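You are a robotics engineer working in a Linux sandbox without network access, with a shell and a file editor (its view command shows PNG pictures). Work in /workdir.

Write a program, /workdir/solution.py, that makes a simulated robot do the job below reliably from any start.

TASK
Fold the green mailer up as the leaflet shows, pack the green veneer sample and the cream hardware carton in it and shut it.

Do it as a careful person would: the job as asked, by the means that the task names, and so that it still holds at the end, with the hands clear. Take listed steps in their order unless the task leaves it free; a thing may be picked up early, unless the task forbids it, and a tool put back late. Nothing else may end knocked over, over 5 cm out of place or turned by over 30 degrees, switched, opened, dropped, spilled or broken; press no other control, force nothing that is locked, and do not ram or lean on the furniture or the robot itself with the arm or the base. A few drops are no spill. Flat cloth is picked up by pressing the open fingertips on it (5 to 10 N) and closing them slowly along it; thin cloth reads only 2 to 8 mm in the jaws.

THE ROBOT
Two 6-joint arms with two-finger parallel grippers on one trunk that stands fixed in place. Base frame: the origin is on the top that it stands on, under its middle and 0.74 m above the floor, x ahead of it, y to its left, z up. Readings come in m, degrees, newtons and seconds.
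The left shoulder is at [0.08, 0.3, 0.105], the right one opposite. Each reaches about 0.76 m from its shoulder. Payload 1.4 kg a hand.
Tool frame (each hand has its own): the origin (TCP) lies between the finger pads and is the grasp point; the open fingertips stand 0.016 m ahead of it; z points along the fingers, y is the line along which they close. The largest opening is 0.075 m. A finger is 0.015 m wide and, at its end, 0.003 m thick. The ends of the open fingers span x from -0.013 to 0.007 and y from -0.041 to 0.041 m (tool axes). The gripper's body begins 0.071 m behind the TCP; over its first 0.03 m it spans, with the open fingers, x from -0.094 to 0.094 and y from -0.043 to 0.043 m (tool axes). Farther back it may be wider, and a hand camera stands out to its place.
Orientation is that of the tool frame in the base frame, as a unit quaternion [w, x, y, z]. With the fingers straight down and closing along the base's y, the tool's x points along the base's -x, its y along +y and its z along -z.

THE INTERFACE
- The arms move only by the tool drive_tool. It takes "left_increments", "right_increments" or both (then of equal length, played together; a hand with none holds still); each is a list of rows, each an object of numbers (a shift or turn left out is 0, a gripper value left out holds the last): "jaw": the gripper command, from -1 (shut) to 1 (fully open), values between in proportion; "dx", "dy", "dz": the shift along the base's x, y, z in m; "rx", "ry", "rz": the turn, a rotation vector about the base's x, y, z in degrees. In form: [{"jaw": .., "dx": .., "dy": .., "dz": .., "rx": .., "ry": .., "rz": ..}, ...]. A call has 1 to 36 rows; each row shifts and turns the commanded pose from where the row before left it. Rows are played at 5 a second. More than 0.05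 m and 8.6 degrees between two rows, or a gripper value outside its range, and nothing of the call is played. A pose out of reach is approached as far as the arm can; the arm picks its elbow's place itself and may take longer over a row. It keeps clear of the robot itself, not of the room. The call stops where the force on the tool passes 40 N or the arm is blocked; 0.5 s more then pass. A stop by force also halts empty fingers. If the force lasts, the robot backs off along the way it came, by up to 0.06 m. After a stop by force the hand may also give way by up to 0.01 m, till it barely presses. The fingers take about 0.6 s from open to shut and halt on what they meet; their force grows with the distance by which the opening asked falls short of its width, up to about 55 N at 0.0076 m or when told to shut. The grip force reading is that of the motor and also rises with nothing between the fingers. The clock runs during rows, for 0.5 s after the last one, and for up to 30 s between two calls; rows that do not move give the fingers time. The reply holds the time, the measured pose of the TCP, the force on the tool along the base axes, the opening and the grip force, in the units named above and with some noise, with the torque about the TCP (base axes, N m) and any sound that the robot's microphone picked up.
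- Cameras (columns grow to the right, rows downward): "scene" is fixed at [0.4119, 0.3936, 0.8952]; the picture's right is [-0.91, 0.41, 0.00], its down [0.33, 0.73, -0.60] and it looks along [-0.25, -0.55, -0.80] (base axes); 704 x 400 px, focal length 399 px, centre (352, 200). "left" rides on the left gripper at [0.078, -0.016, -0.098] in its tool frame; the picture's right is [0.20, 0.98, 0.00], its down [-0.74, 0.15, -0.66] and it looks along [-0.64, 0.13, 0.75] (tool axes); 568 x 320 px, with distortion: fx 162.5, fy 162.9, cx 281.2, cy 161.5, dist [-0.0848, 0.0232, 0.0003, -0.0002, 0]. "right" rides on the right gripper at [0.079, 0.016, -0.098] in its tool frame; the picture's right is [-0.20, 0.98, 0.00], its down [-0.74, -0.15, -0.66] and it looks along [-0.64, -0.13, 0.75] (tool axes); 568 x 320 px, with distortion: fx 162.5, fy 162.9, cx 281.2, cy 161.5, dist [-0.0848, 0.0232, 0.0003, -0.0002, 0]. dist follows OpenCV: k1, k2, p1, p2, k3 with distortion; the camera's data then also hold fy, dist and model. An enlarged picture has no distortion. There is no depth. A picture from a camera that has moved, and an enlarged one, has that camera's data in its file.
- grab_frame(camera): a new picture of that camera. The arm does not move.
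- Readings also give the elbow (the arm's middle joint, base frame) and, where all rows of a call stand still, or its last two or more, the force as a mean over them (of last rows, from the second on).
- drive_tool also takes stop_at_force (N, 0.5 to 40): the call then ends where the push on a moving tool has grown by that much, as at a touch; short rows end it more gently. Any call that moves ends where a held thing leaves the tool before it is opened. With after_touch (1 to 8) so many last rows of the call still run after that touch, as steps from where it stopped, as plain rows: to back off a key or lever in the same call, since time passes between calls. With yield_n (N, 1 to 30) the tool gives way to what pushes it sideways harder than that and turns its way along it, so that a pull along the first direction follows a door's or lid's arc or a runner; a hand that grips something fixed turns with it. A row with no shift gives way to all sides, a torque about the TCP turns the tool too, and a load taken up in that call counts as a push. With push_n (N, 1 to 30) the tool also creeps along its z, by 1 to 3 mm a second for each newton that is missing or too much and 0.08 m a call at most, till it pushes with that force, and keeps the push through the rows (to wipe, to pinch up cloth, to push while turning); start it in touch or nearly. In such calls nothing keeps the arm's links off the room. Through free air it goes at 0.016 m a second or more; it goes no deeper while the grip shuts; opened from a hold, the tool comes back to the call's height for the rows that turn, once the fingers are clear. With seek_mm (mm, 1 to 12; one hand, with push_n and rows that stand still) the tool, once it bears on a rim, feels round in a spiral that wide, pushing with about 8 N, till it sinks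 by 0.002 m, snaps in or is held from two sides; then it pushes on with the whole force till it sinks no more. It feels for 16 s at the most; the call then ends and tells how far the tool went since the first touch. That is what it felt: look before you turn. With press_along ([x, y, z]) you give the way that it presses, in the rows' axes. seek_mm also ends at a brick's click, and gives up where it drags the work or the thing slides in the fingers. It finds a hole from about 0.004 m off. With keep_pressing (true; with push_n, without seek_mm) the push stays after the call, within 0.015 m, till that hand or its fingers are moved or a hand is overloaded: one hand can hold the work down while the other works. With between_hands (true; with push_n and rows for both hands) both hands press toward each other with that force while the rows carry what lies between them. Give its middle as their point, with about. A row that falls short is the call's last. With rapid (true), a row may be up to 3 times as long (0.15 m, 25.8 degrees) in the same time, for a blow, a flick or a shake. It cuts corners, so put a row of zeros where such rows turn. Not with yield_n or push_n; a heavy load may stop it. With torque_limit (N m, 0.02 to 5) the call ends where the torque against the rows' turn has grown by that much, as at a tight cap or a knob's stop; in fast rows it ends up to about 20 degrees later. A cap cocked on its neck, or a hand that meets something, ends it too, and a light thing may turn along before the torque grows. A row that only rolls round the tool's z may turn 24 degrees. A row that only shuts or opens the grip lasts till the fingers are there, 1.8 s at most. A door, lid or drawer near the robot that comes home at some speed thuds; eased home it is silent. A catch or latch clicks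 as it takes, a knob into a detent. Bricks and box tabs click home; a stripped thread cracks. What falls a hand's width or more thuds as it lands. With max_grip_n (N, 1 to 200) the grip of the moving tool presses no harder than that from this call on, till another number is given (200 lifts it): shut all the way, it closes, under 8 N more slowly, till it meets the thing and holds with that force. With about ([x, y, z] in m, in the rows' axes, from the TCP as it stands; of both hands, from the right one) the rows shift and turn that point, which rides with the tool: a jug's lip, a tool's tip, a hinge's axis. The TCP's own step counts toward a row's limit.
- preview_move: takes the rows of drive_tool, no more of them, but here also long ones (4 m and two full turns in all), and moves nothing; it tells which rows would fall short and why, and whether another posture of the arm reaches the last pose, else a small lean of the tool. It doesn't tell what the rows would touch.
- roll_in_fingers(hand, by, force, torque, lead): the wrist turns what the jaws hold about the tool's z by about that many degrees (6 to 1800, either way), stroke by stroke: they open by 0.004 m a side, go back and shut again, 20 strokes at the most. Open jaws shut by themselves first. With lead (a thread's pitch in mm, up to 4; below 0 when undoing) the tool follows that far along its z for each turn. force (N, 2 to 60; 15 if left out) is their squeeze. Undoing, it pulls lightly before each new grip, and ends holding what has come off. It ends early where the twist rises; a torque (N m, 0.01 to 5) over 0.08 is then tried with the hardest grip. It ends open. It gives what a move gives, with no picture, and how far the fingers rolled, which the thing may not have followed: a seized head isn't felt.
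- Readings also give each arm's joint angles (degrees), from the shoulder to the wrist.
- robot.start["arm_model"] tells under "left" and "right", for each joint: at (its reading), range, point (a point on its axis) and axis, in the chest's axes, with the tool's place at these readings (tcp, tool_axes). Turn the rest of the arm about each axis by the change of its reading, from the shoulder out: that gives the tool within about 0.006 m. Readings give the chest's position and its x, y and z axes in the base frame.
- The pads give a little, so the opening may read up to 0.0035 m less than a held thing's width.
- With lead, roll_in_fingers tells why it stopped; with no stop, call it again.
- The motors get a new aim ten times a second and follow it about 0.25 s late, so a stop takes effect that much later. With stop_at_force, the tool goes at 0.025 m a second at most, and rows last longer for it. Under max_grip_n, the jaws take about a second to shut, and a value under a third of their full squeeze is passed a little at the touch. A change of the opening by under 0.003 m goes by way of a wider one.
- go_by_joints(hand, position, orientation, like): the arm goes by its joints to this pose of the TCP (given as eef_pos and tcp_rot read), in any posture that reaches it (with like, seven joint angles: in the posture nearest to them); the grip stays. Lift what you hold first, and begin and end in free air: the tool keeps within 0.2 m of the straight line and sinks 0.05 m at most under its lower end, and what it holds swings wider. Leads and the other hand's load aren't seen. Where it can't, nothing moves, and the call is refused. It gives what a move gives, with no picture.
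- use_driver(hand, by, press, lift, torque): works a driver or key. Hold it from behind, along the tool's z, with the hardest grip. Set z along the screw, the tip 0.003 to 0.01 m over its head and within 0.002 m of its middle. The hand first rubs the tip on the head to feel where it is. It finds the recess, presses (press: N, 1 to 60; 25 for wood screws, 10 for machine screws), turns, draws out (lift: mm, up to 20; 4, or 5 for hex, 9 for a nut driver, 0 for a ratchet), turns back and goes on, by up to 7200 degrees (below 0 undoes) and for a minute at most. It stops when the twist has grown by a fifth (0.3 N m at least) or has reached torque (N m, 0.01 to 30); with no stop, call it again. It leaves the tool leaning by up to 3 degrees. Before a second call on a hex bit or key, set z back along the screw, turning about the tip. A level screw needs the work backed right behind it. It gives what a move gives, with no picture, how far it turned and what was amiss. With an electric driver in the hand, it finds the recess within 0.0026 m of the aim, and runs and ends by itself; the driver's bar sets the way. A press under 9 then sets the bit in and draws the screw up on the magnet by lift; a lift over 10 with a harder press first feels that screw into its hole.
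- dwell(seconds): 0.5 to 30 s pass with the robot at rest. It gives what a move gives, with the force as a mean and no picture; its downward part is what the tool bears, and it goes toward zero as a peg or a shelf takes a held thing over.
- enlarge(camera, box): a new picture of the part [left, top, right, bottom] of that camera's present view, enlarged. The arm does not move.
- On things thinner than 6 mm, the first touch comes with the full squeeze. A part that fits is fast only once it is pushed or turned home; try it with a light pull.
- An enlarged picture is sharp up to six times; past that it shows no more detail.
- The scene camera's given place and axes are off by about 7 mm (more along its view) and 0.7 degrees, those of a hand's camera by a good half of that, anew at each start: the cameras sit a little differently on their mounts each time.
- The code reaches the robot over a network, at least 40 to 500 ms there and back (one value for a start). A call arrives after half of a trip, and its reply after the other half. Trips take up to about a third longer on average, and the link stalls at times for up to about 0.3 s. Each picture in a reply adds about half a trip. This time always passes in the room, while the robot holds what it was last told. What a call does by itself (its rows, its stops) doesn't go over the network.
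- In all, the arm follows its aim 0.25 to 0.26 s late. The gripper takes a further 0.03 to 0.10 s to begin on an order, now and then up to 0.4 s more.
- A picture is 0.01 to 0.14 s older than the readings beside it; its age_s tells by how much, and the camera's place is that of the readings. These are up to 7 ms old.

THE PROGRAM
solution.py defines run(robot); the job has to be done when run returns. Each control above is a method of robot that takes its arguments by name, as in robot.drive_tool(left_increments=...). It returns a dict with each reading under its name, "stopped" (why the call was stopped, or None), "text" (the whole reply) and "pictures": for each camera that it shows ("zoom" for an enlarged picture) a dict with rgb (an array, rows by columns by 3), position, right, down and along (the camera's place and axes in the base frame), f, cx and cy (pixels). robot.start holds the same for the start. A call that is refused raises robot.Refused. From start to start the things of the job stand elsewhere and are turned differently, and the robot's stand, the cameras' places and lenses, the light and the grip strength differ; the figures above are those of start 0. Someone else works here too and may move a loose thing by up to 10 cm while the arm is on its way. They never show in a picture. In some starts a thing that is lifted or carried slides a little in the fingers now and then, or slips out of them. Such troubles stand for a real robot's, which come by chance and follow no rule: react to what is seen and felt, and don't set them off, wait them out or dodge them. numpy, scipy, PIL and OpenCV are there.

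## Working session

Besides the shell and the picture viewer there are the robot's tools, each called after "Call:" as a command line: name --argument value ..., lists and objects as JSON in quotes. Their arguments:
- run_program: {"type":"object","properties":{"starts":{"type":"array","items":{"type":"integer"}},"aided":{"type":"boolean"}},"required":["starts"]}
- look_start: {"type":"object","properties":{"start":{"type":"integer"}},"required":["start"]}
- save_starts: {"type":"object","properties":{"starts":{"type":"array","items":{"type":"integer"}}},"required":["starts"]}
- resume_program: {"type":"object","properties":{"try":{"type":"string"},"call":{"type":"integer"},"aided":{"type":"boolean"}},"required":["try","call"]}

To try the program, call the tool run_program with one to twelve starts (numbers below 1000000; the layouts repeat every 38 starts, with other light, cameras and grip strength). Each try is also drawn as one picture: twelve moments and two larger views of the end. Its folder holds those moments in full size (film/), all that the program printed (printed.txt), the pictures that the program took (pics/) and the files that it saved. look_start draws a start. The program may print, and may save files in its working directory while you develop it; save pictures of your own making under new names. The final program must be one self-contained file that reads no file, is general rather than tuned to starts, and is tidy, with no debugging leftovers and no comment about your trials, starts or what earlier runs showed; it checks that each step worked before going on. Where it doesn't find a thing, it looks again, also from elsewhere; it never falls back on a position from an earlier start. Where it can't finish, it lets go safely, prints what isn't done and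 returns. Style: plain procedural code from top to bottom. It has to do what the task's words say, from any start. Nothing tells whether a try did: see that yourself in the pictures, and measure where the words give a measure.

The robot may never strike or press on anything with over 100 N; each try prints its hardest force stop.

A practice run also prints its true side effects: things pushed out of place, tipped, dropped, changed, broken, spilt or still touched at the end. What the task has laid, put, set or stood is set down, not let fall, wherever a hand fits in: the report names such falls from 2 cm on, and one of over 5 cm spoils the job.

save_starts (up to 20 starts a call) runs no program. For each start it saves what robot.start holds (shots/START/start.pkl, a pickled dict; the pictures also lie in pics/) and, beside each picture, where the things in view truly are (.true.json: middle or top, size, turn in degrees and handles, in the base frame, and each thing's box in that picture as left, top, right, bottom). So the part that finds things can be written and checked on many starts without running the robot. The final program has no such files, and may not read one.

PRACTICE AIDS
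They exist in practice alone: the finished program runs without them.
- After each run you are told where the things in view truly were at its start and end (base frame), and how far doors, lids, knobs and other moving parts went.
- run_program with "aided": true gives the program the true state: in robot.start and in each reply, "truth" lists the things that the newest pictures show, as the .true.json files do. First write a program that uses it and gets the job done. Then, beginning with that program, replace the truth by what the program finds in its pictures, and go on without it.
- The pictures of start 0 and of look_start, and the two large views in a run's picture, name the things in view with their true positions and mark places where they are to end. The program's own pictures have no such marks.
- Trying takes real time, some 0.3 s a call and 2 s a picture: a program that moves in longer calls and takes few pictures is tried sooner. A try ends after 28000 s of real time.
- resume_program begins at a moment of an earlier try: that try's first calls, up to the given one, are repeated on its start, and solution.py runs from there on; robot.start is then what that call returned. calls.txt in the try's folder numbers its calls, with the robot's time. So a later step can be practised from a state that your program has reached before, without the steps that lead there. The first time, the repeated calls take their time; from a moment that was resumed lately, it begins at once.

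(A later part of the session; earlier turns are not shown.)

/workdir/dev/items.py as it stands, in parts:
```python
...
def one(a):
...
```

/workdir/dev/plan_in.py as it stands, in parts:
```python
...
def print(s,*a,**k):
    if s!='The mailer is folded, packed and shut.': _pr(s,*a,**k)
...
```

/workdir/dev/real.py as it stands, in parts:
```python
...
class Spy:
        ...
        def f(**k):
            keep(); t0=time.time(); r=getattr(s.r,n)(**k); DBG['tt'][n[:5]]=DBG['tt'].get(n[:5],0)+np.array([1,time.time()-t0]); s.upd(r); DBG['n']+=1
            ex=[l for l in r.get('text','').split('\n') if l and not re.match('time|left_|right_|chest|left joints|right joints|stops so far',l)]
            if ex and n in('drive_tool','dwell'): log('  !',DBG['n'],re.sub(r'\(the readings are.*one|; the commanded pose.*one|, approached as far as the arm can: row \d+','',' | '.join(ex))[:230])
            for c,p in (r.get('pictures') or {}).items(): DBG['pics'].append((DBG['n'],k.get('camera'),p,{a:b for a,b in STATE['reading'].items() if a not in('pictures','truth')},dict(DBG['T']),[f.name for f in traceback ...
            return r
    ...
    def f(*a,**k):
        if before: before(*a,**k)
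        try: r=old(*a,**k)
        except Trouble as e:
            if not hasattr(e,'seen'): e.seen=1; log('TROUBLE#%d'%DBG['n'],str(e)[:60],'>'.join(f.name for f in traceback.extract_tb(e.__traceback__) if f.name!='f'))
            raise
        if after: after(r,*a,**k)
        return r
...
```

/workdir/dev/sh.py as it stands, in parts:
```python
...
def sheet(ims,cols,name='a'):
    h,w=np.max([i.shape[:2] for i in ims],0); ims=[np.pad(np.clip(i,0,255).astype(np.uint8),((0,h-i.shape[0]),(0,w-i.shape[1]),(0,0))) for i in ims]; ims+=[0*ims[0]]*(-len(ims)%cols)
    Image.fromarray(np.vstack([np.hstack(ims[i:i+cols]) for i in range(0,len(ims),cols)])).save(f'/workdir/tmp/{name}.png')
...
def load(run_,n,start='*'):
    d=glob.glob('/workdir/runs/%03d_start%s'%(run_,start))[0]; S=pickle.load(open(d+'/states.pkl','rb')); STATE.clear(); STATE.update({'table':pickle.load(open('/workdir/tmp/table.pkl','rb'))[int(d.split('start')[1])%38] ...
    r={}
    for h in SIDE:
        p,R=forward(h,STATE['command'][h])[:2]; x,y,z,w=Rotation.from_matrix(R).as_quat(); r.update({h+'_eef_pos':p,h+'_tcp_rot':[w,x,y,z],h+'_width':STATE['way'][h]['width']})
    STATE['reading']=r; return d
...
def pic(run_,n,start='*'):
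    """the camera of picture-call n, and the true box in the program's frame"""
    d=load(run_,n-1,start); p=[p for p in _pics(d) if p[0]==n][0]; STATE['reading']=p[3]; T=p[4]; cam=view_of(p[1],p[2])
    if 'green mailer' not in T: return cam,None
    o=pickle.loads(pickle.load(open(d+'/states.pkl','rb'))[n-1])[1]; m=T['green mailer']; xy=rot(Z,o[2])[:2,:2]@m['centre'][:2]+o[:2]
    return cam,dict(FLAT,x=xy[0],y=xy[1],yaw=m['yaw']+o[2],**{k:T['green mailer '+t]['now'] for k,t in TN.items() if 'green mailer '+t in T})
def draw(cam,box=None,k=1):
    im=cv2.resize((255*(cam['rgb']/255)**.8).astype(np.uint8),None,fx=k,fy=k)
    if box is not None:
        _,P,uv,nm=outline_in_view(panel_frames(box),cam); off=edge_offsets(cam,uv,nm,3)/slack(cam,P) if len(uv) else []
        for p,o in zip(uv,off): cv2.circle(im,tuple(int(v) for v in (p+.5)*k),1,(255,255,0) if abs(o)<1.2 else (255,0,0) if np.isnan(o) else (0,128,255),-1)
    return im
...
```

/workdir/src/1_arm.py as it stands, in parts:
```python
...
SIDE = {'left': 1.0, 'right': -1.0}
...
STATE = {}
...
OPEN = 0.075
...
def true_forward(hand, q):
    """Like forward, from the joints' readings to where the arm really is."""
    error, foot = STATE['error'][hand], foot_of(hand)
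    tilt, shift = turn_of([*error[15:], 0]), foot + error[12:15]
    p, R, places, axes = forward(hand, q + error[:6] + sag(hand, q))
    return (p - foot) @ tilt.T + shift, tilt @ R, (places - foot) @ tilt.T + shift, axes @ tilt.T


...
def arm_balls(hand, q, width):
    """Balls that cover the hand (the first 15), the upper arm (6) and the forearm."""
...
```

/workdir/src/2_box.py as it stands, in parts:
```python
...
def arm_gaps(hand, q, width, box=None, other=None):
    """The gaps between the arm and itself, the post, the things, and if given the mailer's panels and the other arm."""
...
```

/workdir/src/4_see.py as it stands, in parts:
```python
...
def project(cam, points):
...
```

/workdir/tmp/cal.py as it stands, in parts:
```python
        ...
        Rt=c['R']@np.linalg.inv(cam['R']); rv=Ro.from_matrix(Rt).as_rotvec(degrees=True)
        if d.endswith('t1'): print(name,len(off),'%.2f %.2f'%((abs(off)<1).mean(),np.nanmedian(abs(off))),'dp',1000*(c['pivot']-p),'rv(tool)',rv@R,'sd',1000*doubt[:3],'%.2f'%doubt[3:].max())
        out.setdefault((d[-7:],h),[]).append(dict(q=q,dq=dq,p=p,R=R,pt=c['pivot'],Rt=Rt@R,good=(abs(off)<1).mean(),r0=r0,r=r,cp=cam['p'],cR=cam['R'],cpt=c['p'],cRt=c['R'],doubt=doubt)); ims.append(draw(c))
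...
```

View /workdir/tmp/a.png

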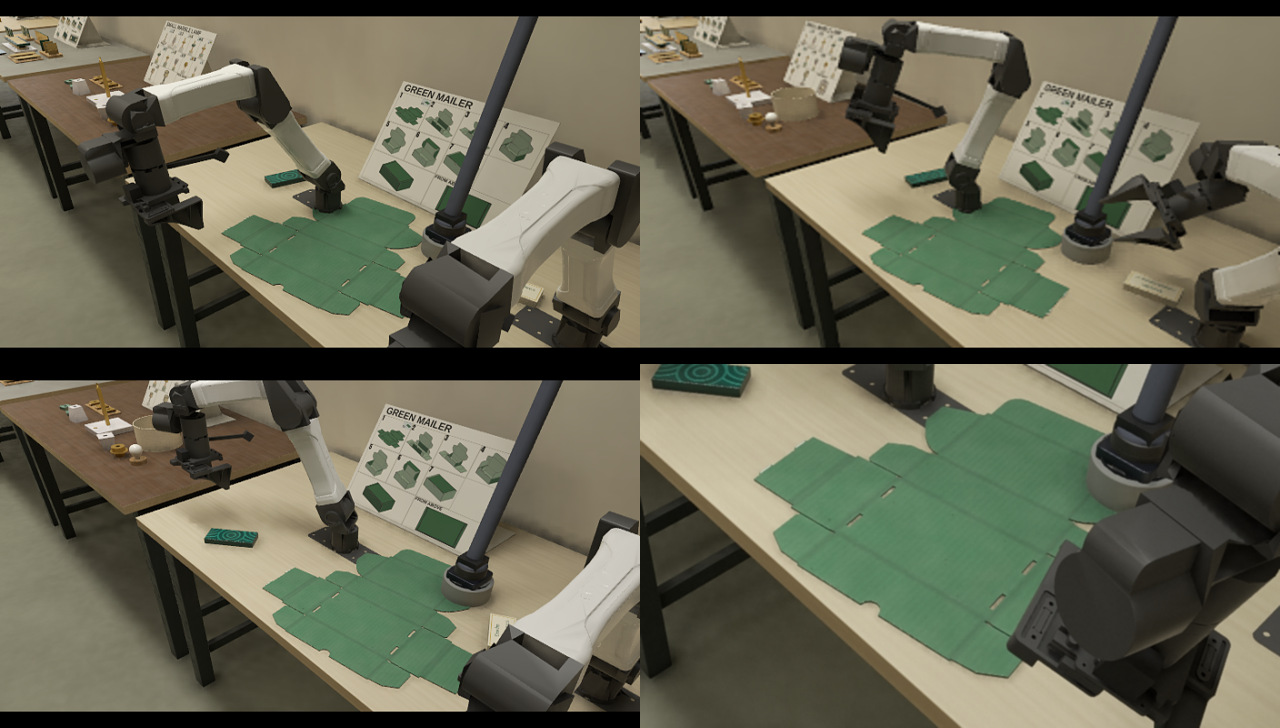

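```bash
cd /workdir && sed -n '/^def match_green/,/^def zzz/p' src/4_see.py | head -150; grep -n "^def " src/4_see.py src/4b_find.py | cut -d: -f3 | tr '\n' ' '; cat > tmp/q.py <<'E'
exec(open('dev/sh.py').read())
for n in (30,33,36,95,98):
    load(78,n,16); q=STATE['command']['right']; print(n,np.round(q),np.round(1000*arm_gaps('right',q,OPEN)),true_forward('right',q)[0])
print(STATE['leaflet'],STATE['table'],STATE['error'])
E
python3 tmp/q.py
```

```text
def rim_samples(step=0.005) def rim_points(frames) def project(cam, points) def camera_of(picture) def panel_hits(frames, eye, points) def hidden_by(spheres, eye, points) def sample(image, uv) def greenness(rgb) def outline_in_view(frames, cam) def edge_offsets(cam, uv, normal, reach) def ancestors(name) def edge_motion(frames, cam, names, k, P, uv, normal) def slack(cam, points) def fit_box(box, cams, free, reaches=(24, 16, 10, 6, 4, 3, 3)) def hand_camera(cam) def view_of(name, picture) def snap(name) def agreement(cams) def solve_errors(sightings, places) def rays(cam, uv) def clear_view(cam) def best_pose(score, poses, steps, tries=12) def green_pattern(cam, green, plain, threshold) def find_blank(cam) def find_leaflet(cam, blank) def find_table(cams) def match_green(box, cams, names, far=False) def find_item(cam, name, spots) 30 [-40. -30. 105.  75.  90.  -0.] [ 66. 107. 142.  38. 151.] [ 0.194 -0.395  0.207]
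33 [-107.  -20.   91.   77.   73.   88.] [179. 135. 194.  38. 132.] [ 0.098 -0.55   0.285]
36 [-113.  -12.  105.   73.   63.   40.] [136. 183. 222.  38. 130.] [ 0.091 -0.531  0.196]
95 [69. 11. 93. 69. 97. 48.] [135. 281.  49.  37. 146.] [ 0.149 -0.029  0.111]
98 [133. -28. 129.  70. 115. -88.] [ 49.  98.  49.  37. 112.] [ 0.044 -0.129  0.127]
[-0.137 -0.127 96.   ] [ 0.348 -0.152 88.375] {'left': array([ 1.099,  0.164,  0.051,  1.498,  0.203, -2.587, -0.001,  0.001, -0.   ,  0.273, -0.095,  0.029, -0.008,  0.004, -0.001, -0.198, -1.285]), 'right': array([ 0.407, -0.018,  1.284,  7.285, -3.26 ,  0.262,  0.001,  0.005,  0.004, -0.069, -0.401, -0.068,  0.008, -0.004, -0.002, -0.253,  0.045])}
```

```bash
cd /workdir && sed -n '/^def slack/,$p' src/4_see.py; sed -n '/^def best_pose/,/^def green_pattern/p;/^def match_green/,$p' src/4b_find.py; sed -n '31,37p;95,98p' runs/078_start16/calls.txt | cut -c1-200; python3 - <<'E'
import pickle,glob,numpy as np
np.set_printoptions(precision=1,suppress=True,linewidth=170)
for d in sorted(glob.glob('/workdir/runs/07[48]_*')):
    S=pickle.load(open(d+'/states.pkl','rb')); s=pickle.loads(S[max(S)])[0]; print(d[-10:],s['error']['left'][:6],s['error']['right'][:6])
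E
```

```text
def slack(cam, points):
    """How far (pixels) the outline may be off at the points, since the card is thick and not quite flat."""
    return np.hypot(0.8, 0.001 * cam['fx'] / ((points - cam['p']) @ cam['R'][:, 2]))


def fit_box(box, cams, free, reaches=(24, 16, 10, 6, 4, 3, 3)):
    """Adjust the values named in free (name -> how far it may be off), and each camera, to the pictures."""
    box, cams, names = dict(box), [dict(c) for c in cams], list(free)
    sigma = np.r_[[free[n] for n in names], np.ravel([c['sigma'] for c in cams])]
    total = np.zeros(len(sigma))
    for reach in reaches:
        frames = panel_frames(box)
        rows, offsets = [np.zeros((0, len(sigma)))], [np.zeros(0)]
        for j, cam in enumerate(cams):
            k, P, uv, normal = outline_in_view(frames, cam)
            off = edge_offsets(cam, uv, normal, reach) if len(k) else np.zeros(0)
            cam['misses'] = off / slack(cam, P)
            J = np.zeros((len(k), len(sigma)))
            J[:, :len(names)], J[:, len(names) + 6 * j:][:, :6] = edge_motion(frames, cam, names, k, P, uv, normal)
            rows.append((J / slack(cam, P)[:, None])[np.isfinite(off)])
            offsets.append(cam['misses'][np.isfinite(off)])
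        J, off = np.vstack(rows) * sigma, np.concatenate(offsets)
        step = np.zeros(len(sigma))
        for scale in (reach / 2, reach / 3, reach / 5, reach / 5):
            w = 0.25 / (1 + ((off - J @ step) / max(scale, 0.6)) ** 2) ** 2 / max(1, reach / 4) ** 2
            H = J.T @ (J * w[:, None]) + np.eye(len(sigma))
            step = np.linalg.solve(H, J.T @ (w * off) - total)
        total += step
        step = step * sigma
        for name, d in zip(names, step):
            box[name] += d
        for cam, d in zip(cams, step[len(names):].reshape(-1, 6)):
            turn = turn_of(d[3:])
            cam['p'], cam['R'] = cam['pivot'] + d[:3] + turn @ (cam['p'] - cam['pivot']), turn @ cam['R']
            cam['pivot'] = cam['pivot'] + d[:3]
    return box, cams, np.linalg.inv(H) * np.outer(sigma, sigma)


def hand_camera(cam):
    """Set a hand's camera where the arm's errors, as far as they are known, put it."""
    error = STATE['error'][cam['name']]
    p, R = true_forward(cam['name'], cam['q'])[:2]
    return dict(cam, p=p + R @ (cam['mount'][0] + error[6:9]), R=R @ turn_of(error[9:12]) @ cam['mount'][1], pivot=p)


def view_of(name, picture):
    """A picture with its camera's corrected place, and the balls of the robot that may hide things in it."""
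    cam = dict(camera_of(picture), name=name, sigma=[0.002 if name == 'scene' else 0.0008] * 3 + [0.15] * 3,
               robot=np.vstack([POST] + [arm_balls(hand, joints(hand), opening(hand)) for hand in SIDE]))
    if name == 'scene':
        p, R = STATE.setdefault('scene', (cam['p'], cam['R']))
        return dict(cam, p=p, R=R, pivot=p)
    p, R = read_pose(name)
    mount = STATE['mount'].setdefault(name, ((cam['p'] - p) @ R, Rotation.from_matrix(R.T @ cam['R']).as_matrix()))
    return hand_camera(dict(cam, q=joints(name), mount=mount))


def snap(name):
    return view_of(name, STATE['robot'].grab_frame(camera=name)['pictures'][name])


def agreement(cams):
    """The share of the expected outline that was found in the pictures."""
    misses = np.concatenate([cam['misses'] for cam in cams])
    return (abs(misses) < 1.2).sum() / (len(misses) + 10)


def solve_errors(sightings, places):
    """Find both arms' errors, and the mailer's places, from where the hands' cameras saw it."""
    hands = list(SIDE)
    spread = np.r_[ERROR_SPREAD, ERROR_SPREAD, [0.03, 0.03, 5] * len(places)]
    guess = np.r_[ERROR_GUESS, ERROR_GUESS, np.ravel(places)]
    values = np.r_[STATE['error'][hands[0]], STATE['error'][hands[1]], np.ravel(places)]
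    for round_ in range(6):
        H, g = np.diag(spread ** -2.0), (guess - values) / spread ** 2
        for cam, k, seen_p, seen_R, doubt in sightings:
            x, y, yaw = values[34 + 3 * k:][:3]
            now, middle = hand_camera(cam), np.array([x, y, 0])
            p, R, joint_places, axes = true_forward(cam['name'], cam['q'])
            turn = rot(Z, yaw) @ seen_R @ now['R'].T
            miss = np.r_[middle + rot(Z, yaw) @ seen_p + turn @ (p - now['p']) - p, turn_between(np.eye(3), turn)]

            def turning(about, at):
                return np.c_[np.radians(np.cross(about, p - at)), about].T
            J = np.zeros((6, len(values)))
            J[:, 17 * hands.index(cam['name']):][:, :17] = np.c_[
                turning(axes, joint_places), np.r_[R, 0 * R], turning(R.T, now['p']), np.eye(6, 3),
                turning(np.eye(2, 3), foot_of(cam['name']))]
            J[:, 34 + 3 * k:][:, :3] = -np.c_[np.eye(6, 2), turning(Z[None], middle)]
            weight = np.linalg.inv(doubt + np.diag([0.0005] * 3 + [0.1] * 3) ** 2)
            if round_ > 1:
                weight /= 1 + miss @ weight @ miss / 12
            H += J.T @ weight @ J
            g += J.T @ weight @ miss
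        values = values + np.linalg.solve(H, g)
        STATE['error'] = {hands[0]: values[:17], hands[1]: values[17:34]}
    return values[34:].reshape(-1, 3)


def best_pose(score, poses, steps, tries=12):
    """The pose that scores highest, and its score: the best of the given ones are refined in ever smaller steps."""
    scores = np.concatenate([score(part) for part in np.array_split(poses, len(poses) // 5000 + 1)])
    poses = poses[np.argsort(-scores)[:tries]]
    for share in (0.7, 0.5, 0.35, 0.25, 0.15, 0.1, 0.05):
        near = poses[:, None] + share * np.array(steps) * lattice(*[(0, -1, 1)] * 3)
        scores = score(near.reshape(-1, 3)).reshape(len(poses), -1)
        poses = near[np.arange(len(poses)), scores.argmax(1)]
    return poses[scores.max(1).argmax()], scores.max()


def green_pattern(cam, green, plain, threshold):
def match_green(box, cams, names, far=False):
    """Change the named values till the mailer covers the green in the pictures best; it may have moved far."""
    views = []
    for cam in cams:
        scale = min(1, 300 * np.linalg.norm(cam['p'] - [box['x'], box['y'], 0]) / cam['fx'])
        green = np.tanh((greenness(cam['rgb']) - 0.085) / 0.04) * clear_view(cam)
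        if STATE['packed']:
            contents = project(cam, put(lattice([-0.08, 0.08], [-0.045, 0.045], [0.015, 0.04]), box_pose()))
            cv2.fillConvexPoly(green, cv2.convexHull(contents.astype(np.int32)), 0)
        views.append((cam, scale, cv2.resize(green, None, fx=scale, fy=scale, interpolation=cv2.INTER_AREA)))
    splits = np.flatnonzero(np.diff(RIM[:, 0])) + 1

    def cover(trial):
        points, total = rim_points(panel_frames(trial)), 0
        for cam, scale, green in views:
            shape = np.zeros(green.shape, np.uint8)
            for outline in np.split(np.clip((project(cam, points) + 0.5) * scale * 8 - 4, -2e4, 2e4).astype(np.int32), splits):
                cv2.fillPoly(shape, [outline], 1, shift=3)
            total += green[shape > 0].sum()
        return total - 0.25 * sum(abs(trial[name] - box[name]) * (1000 if name in 'xy' else 1) for name in box)
    shifts = lattice(*[np.arange(-6, 7) * 0.02] * 2, range(-30, 31, 15)) if far else [0 * Z]
    best = max((lying_at(shift + [box[name] for name in POSE], box) for shift in shifts), key=cover)
    for size in (4, 2, 2, 1):
        for name in names:
            values = best[name] + size * (0.0025 if name in 'xy' else 1.5) * np.arange(-3, 4)
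            if name in PANELS and size > 1:
                values = np.r_[best[name], 0:115:8]
            best = max((dict(best, **{name: value}) for value in values), key=cover)
    return best


def find_item(cam, name, spots):
    """The item's pose near one of the spots, known by the four edges of its top and by its colour; None if it is not there."""
    if not len(spots):
        return None
    size, image = ITEMS[name], np.log(cam['rgb'] + 15)
    normals = np.array([X, Y, -X, -Y])[:, None]
    rim = (normals / 2 + np.cross(Z, normals) * np.linspace(-0.42, 0.42, 7)[:, None] + Z) * size
    slope = np.linalg.norm(np.gradient(image, axis=(0, 1)), axis=(0, 3))
    busy = np.log(cv2.GaussianBlur(np.minimum(slope, 0.1), (0, 0), 1.5) + 0.005)

    def at(picture, points, poses):
        values = sample(picture, project(cam, put(points.reshape(-1, 3), poses)))
        return values.reshape(len(poses), 4, 7, -1).mean(2)

    def outlined(poses):
        edge, inside, around = (np.sort(at(busy, points, poses)[..., 0], 1) for points in (rim, rim * [0.5, 0.4, 1], rim + 0.025 * normals))
        return 0.8 * edge @ [0.4, 0.3, 0.2, 0.1] + 0.2 * inside.mean(1) - around @ [0.3, 0.3, 0.3, 0.1]

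    def tinted(poses):
        around = at(image, rim + 0.025 * normals, poses)
        ground = np.median(around, 1, keepdims=True)
        even = np.sort(abs(around - ground).max(2), 1)[:, 2] < 0.35
        r, g, b = (at(image, rim * [0.6, 0.6, 1], poses) - ground).T
        if name == 'veneer sample':
            return even & ((g - r).mean(0) > 0.1) & ((b - r).mean(0) > 0.7 * (g - r).mean(0))
        return even & (abs(g - r).max(0) < 0.09) & (abs(r - 0.2).max(0) < 0.35)

    def edges(poses):
        contrast = np.linalg.norm(at(image, rim + 0.0016 * normals, poses) - at(image, rim - 0.0016 * normals, poses), axis=2)
        return np.log(np.minimum(np.sort(contrast, 1), 0.4) + 0.01) @ [0.4, 0.3, 0.2, 0.1]
    poses = (spots[:, None] * [1, 1, 0] + lattice([0, 0.01], [0, 0.01], range(0, 180, 15))).reshape(-1, 3)
    pose, plainness = best_pose(lambda poses: outlined(poses) + 3 * tinted(poses) - 3, poses, (0.01, 0.01, 15), 40)
    poses = pose + lattice(*[np.arange(-5, 6)] * 3) * [0.002, 0.002, 2]
    pose = best_pose(lambda poses: edges(poses) + 2 * outlined(poses), poses, (0.002, 0.002, 2))[0]
    return pose if plainness + edges(pose[None])[0] > -1.1 else None


31 83.9 s drive_tool
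32 84.8 s go_by_joints
33 85.7 s go_by_joints
34 88.4 s drive_tool
35 89.3 s go_by_joints
36 90.2 s go_by_joints
37 92.0 s drive_tool
95 255.4 s enlarge
96 264.6 s drive_tool
97 265.5 s go_by_joints
98 266.3 s go_by_joints
074_start0 [-0.7  0.2  0.7  1.3  0.8 -0.5] [ 0.2 -0.2 -0.2 -4.  -3.  -1.8]
074_start1 [-0.8  0.2 -0.4  3.2 -0.2  1.6] [ 0.3  0.1 -0.6 -3.7 -1.1  0.1]
74_start23 [-0.8  0.4  0.   1.5 -1.2 -3.2] [ 0.   0.   0.5 -3.1 -1.1 -3.6]
074_start4 [ 0.2  0.1  0.9 -3.3 -0.9  1.5] [-0.4 -0.1  0.8  0.8  0.   0.6]
074_start5 [-0.3  0.2  0.3  1.4 -1.2 -0.9] [ 0.1  0.  -0.  -0.1  0.3  1.2]
074_start8 [ 0.2 -0.4  0.2 -5.9 -0.2 -0.2] [-0.1  0.3 -0.5 -2.1  2.3  4. ]
078_start1 [-0.8  0.5 -0.4  2.6 -0.3  1.3] [ 0.2  0.2 -0.6 -3.7 -1.1  0.2]
78_start16 [ 1.1  0.2  0.1  1.5  0.2 -2.6] [ 0.4 -0.   1.3  7.3 -3.3  0.3]
78_start23 [-0.6  0.2  0.1  1.6 -1.1 -3.2] [ 0.1 -0.   0.2 -2.7 -1.1 -3.5]
078_start4 [ 0.1  0.3  0.7 -3.  -0.9  1.3] [-0.3 -0.1  0.3  1.1  0.   1. ]
078_start5 [-0.5  0.2  0.5  1.3 -1.2 -1.1] [-0.1  0.1  0.2 -0.4  0.2  1. ]
078_start9 [-0.  -0.2 -0.  -2.6 -1.6  3.8] [-0.4  0.1  1.1 -0.2  0.  -1.1]
```

```bash
cd /workdir && cat > tmp/q.py <<'E'
exec(open('dev/sh.py').read())
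P=[p for p in pickle.load(open('runs/078_start5/pics.pkl','rb')) if 36<=p[0]<=76 and p[1]!='scene']
for n,c,p,r,T,st in P: t=T['cream hardware carton']; print(n,c[0],np.round(t['centre'],3),t['yaw'],end=' | ')
ims=[]
for p in [P[i] for i in (1,2,3,4,-2,-1)]:
    cam,_=pic(78,p[0],5); t=p[4]['cream hardware carton']; uv=project(cam,np.array([t['centre']]))[0].astype(int); x,y=np.clip(uv,[100,80],[468,240]); ims.append(cv2.resize(draw(cam)[y-80:y+80,x-100:x+100],None,fx=2,fy=2))
sheet(ims,3)
for n in (119,121,125): load(78,n,5); q=STATE['command']['left']; print(n,np.round(q),np.round(1000*arm_gaps('left',q,OPEN)))
print(STATE['leaflet'])
E
python3 tmp/q.py
```

```text
36 l [0.066 0.125 0.009] -150.0 | 38 l [0.066 0.125 0.009] -150.0 | 40 l [0.066 0.125 0.009] -150.0 | 45 l [0.087 0.069 0.009] -151.0 | 47 l [0.087 0.069 0.009] -151.0 | 49 l [0.087 0.069 0.009] -151.0 | 51 l [0.087 0.069 0.009] -151.0 | 53 r [0.087 0.069 0.009] -151.0 | 55 r [0.087 0.069 0.009] -151.0 | 57 r [0.087 0.069 0.009] -151.0 | 59 r [0.087 0.069 0.009] -151.0 | 61 r [0.087 0.069 0.009] -151.0 | 63 r [0.087 0.069 0.009] -151.0 | 119 [165.  16.  85.  75. 132.   6.] [118. 308. 123.  38.  32.]
121 [165.  16.  85.  75. 132.   6.] [118. 308. 123.  38.  32.]
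125 [165.  16.  85.  75. 132.   6.] [118. 308. 123.  38.  32.]
[-0.117 -0.27  89.4  ]
```

View /workdir/tmp/a.png

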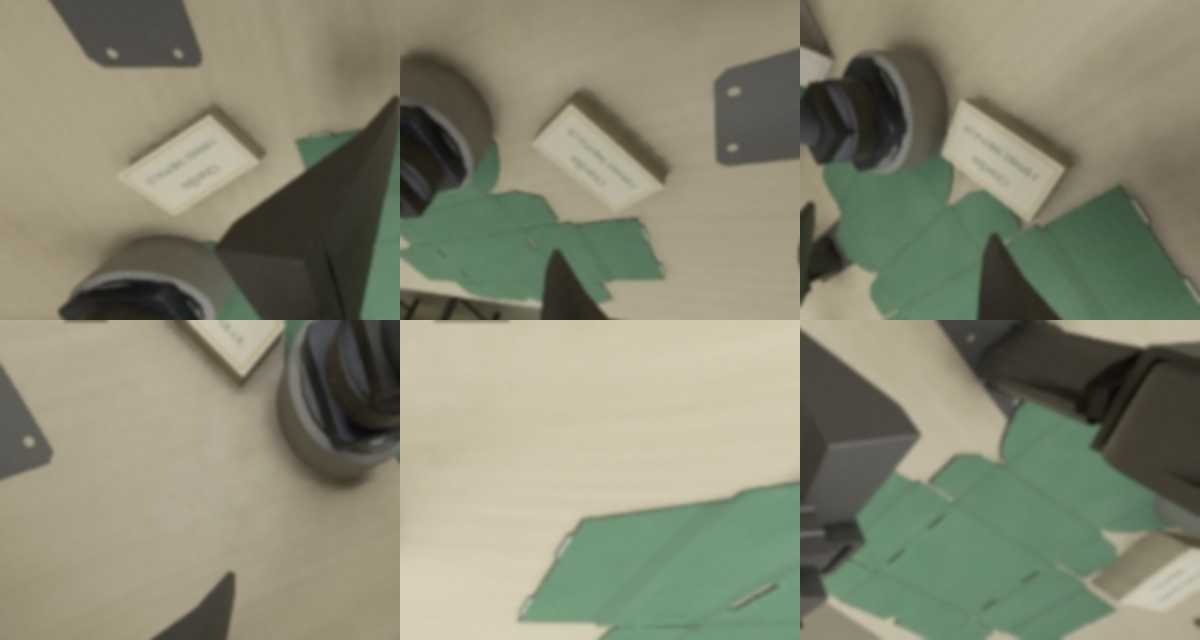

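```bash
cd /workdir && cat dev/items.py | head -30; cat > tmp/q.py <<'E'
exec(open('dev/sh.py').read())
for n in (339,340,341,342): 
    load(78,n,23); print(n,*[np.round(STATE['command'][h]) for h in SIDE],np.round(1000*arm_gaps('left',STATE['command']['left'],OPEN,None,arm_balls('right',STATE['command']['right'],0))))
F=sorted(glob.glob('runs/078_start5/film/*')); print([f[-14:] for f in F])
P=[p for p in pickle.load(open('runs/078_start5/pics.pkl','rb')) if 116<=p[0]<=130 and p[1]!='scene']; print([(p[0],p[1],p[3]['time']) for p in P])
E
python3 tmp/q.py; ./lt 78 23 336-346;  sed -n '/^def clear_view/,/^def best_pose/p' src/4b_find.py
```

```text
exec(open('/workdir/dev/sh.py').read())
exec(open('/workdir/src/4b_find.py').read().replace('    return pose if plainness +',"    STATE['dbg']=plainness,edges(pose[None])[0]; return pose if 99+"))
IN={'veneer sample':'green veneer sample','hardware carton':'cream hardware carton'}
def spots_of(cam):
    s=lattice(np.arange(-0.3,0.8,0.02),np.arange(-0.9,0.9,0.02),[0.016]); reach=np.min([np.linalg.norm(s-foot_of(a),axis=1) for a in SIDE],0)
    s=s[(on_table(s)>-0.05)&(leaflet_distance(s)>0.01)&(reach<.76)&(reach>.08)]; return s[in_sight(cam,s)]
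def one(a):
    r,st,n=a; cam,_=pic(r,n,st); d=glob.glob('/workdir/runs/%03d_start%s'%(r,st))[0]; T=[p for p in _pics(d) if p[0]==n][0][4]; o=pickle.loads(pickle.load(open(d+'/states.pkl','rb'))[n-1])[1]; s=spots_of(cam); out=[]
    for k in ITEMS:
        p=find_item(cam,k,s); t=T.get(IN[k])
        if not len(s): continue
        if t: t=np.r_[rot(Z,o[2])[:2,:2]@t['centre'][:2]+o[:2],t['yaw']+o[2]]
        vis=t is not None and in_sight(cam,put(lattice([-.5,.5],[-.5,.5],[1])*ITEMS[k],t)).sum()
        out.append((k[0],'%d:%s:%d'%a,vis,*STATE['dbg'],None if p is None else 99*np.ones(3) if t is None else wrapped(2*(p-t))*[500,500,.5]))
    return out
def shots(n):
    boot(n); out=[]; m=Mock(n); STATE['reading']=m.start
    for h in SIDE:
        cam=view_of(h,m.start['pictures'][h]); s=spots_of(cam); T={t['name']:t for t in json.load(open(f'/workdir/shots/{n}/pics/000_{h}.true.json'))['things']}
        for k in ITEMS:
            if not len(s): continue
            p=find_item(cam,k,s); t=T.get(IN[k])
            if t: t=np.r_[t['centre'][:2],t['yaw']]
            vis=t is not None and in_sight(cam,put(lattice([-.6,.6],[-.7,.7],[1])*ITEMS[k],t)).sum()
            out.append((k[0],'s%d%s'%(n,h[0]),vis,*STATE['dbg'],None if p is None else 99*np.ones(3) if t is None else wrapped(2*(p-t))*[500,500,.5]/[8,8,3]))
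    return out
if __name__=='__main__':
  from multiprocessing import Pool
  J=[]
  for a in sys.argv[1:]:
339 [ 43.   9. 116.  37.  93.  21.] [ 68.   1. 135.  47. 136.  88.] [ 97. 281. 138.  39. 195.  67.]
340 [ 44.  13. 115.  51.  97.  22.] [ 68.   1. 135.  47. 136.  88.] [ 73. 274.  99.  39. 195.  71.]
341 [ 44.  13. 115.  51.  97.  22.] [ 68.   1. 135.  47. 136.  88.] [ 73. 274.  99.  39. 195.  71.]
342 [ 45.   3. 104.  56.  96.  23.] [ 68.   1. 135.  47. 136.  88.] [135. 270. 166.  39. 196.  51.]
['film/00_0s.png', 'ilm/01_12s.png', 'ilm/02_41s.png', 'ilm/03_68s.png', 'ilm/04_93s.png', 'lm/05_115s.png', 'lm/06_148s.png', 'lm/07_174s.png', 'lm/08_221s.png', 'lm/09_263s.png', 'lm/10_334s.png', 'lm/11_395s.png']
[(116, 'left', 266.2), (118, 'left', 269.6), (120, 'left', 277.6), (122, 'right', 284.9), (124, 'right', 287.2), (126, 'right', 290.1), (128, 'right', 297.9), (130, 'right', 301.0)]
.336 ro735 r[0 -1 2]F[0 0 0]w2 F=81; .337 ro738 r[0 -5 -1]F[0 0 11]w2 be+=84 t-=28 fe-=90 be-=90; .339 lo771 l[-4 -9 0]F[1 0 1]w9 o+=37 t-=75 i-=105; ! 340 the left forearm leant on something, up to 11 N; .340 lo777 l[-5 -7 -4]F[1 -3 12]w10 t-=79 i-=102; ! 341 the left forearm leant on something, up to 12 N | heard: click, click; .341 lo777 l[-5 -7 -4]F[1 -1 19]w9 w-=9; ! 342 the left forearm leant on something, up to 9 N; .342 lo778 l[-1 1 -4]F[0 -1 0]w30; .343 ro744 r[0 2 0]F[1 1 -1]w16; l#346 l 0.82 M27,-2,-111 e-2,-1,-1 B=88 L=-1; >#346 roll_second_wall outer+; plan r13(26,12,-96) -1 125
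def clear_view(cam):
    """A picture that is 1 where the robot does not hide the view and 0 elsewhere."""
    height, width = cam['rgb'].shape[:2]
    rows, columns = np.arange(1.5, height, 4), np.arange(1.5, width, 4)
    ray = rays(cam, lattice(rows, columns)[:, ::-1])
    ends = cam['p'] + ray * (cam['p'][2] / np.maximum(-ray[:, 2:], 0.05))
    clear = ~hidden_by(cam['robot'], cam['p'], ends).reshape(len(rows), -1)
    clear[[0, -1]] = clear[:, [0, -1]] = False
    return cv2.resize(clear.astype(np.float32), (width, height), interpolation=cv2.INTER_NEAREST)


def best_pose(score, poses, steps, tries=12):
```

```bash
cd /workdir && sed -n '30,50p' dev/items.py; cat > tmp/q.py <<'E'
s=open('dev/items.py').read(); exec(s[:s.index("if __name__")])
for n in (38,40,45,47,49,51,128,130):
    for o in one((78,5,n)): print(o[0],o[1],o[2],'%.2f %.2f'%o[3:5],np.round(o[5]),end=' | ')
    print()
E
python3 tmp/q.py
```

```text
  for a in sys.argv[1:]:
    if a=='s': continue
    for d in glob.glob('/workdir/runs/%03d_start*'%int(a)): J+=[(int(a),d.split('start')[1],p[0]) for p in _pics(d) if p[1]!='scene' and ('locate' in p[5] or p[0]%4==0 and p[0]>30)]
  R=sum(Pool(2).map(one,J),[])+(sum(Pool(2).map(shots,range(38)),[]) if 's' in sys.argv else [])
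  for k in 'vh':
    ok=[r for r in R if r[0]==k and r[5] is not None and abs(r[5]).max()<7]
    print(k,'found',len(ok),'plain',np.percentile([r[3] for r in ok],[0,10,50]),'edge',np.percentile([r[4] for r in ok],[0,10,50]),'rms',np.sqrt(np.mean([r[5]**2 for r in ok if r[1][0]!='s'],0)))
    print('  missed',[(r[1],round(float(r[3]),2),round(float(r[4]),2),None if r[5] is None else int(abs(r[5]).max())) for r in R if r[0]==k and r[2]>=2 and (r[5] is None or abs(r[5]).max()>=7)][:12])
    F=sorted([(round(float(r[3]),2),round(float(r[4]),2),r[1]) for r in R if r[0]==k and not r[2] and r[5] is not None and abs(r[5]).max()>=7])[::-1]; print('  false',len(F),F[:8])
v 78:5:38 0 0.61 -2.49 [ 55. 533. -29.] | h 78:5:38 4 1.26 -1.31 [ 0. -1. -1.] | 
v 78:5:40 0 0.88 -2.72 [-67. 624.  59.] | h 78:5:40 4 1.26 -1.94 [-6.  8. -4.] | 
v 78:5:45 0 0.72 -1.92 [-62. 621.  62.] | h 78:5:45 4 0.89 -2.87 [295.  64.  52.] | 
v 78:5:47 0 0.64 -2.67 [-361.  286.   -8.] | h 78:5:47 1 0.83 -2.66 [-293. -115.    3.] | 
v 78:5:49 0 0.60 -1.93 [ 15. 233.  54.] | h 78:5:49 3 0.87 -2.02 [196. 161. -17.] | 
v 78:5:51 0 0.76 -2.68 [103. 418. -53.] | h 78:5:51 0 0.60 -2.51 [ 265. -157.   25.] | 
v 78:5:128 1 1.57 -1.78 [ 24. -34.   1.] | h 78:5:128 0 1.22 -1.81 [ 157. -545.  -79.] | 
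v 78:5:130 4 1.83 -1.40 [ 1.  2. -1.] | h 78:5:130 0 1.30 -1.77 [ 158. -542.  -77.] | 
```

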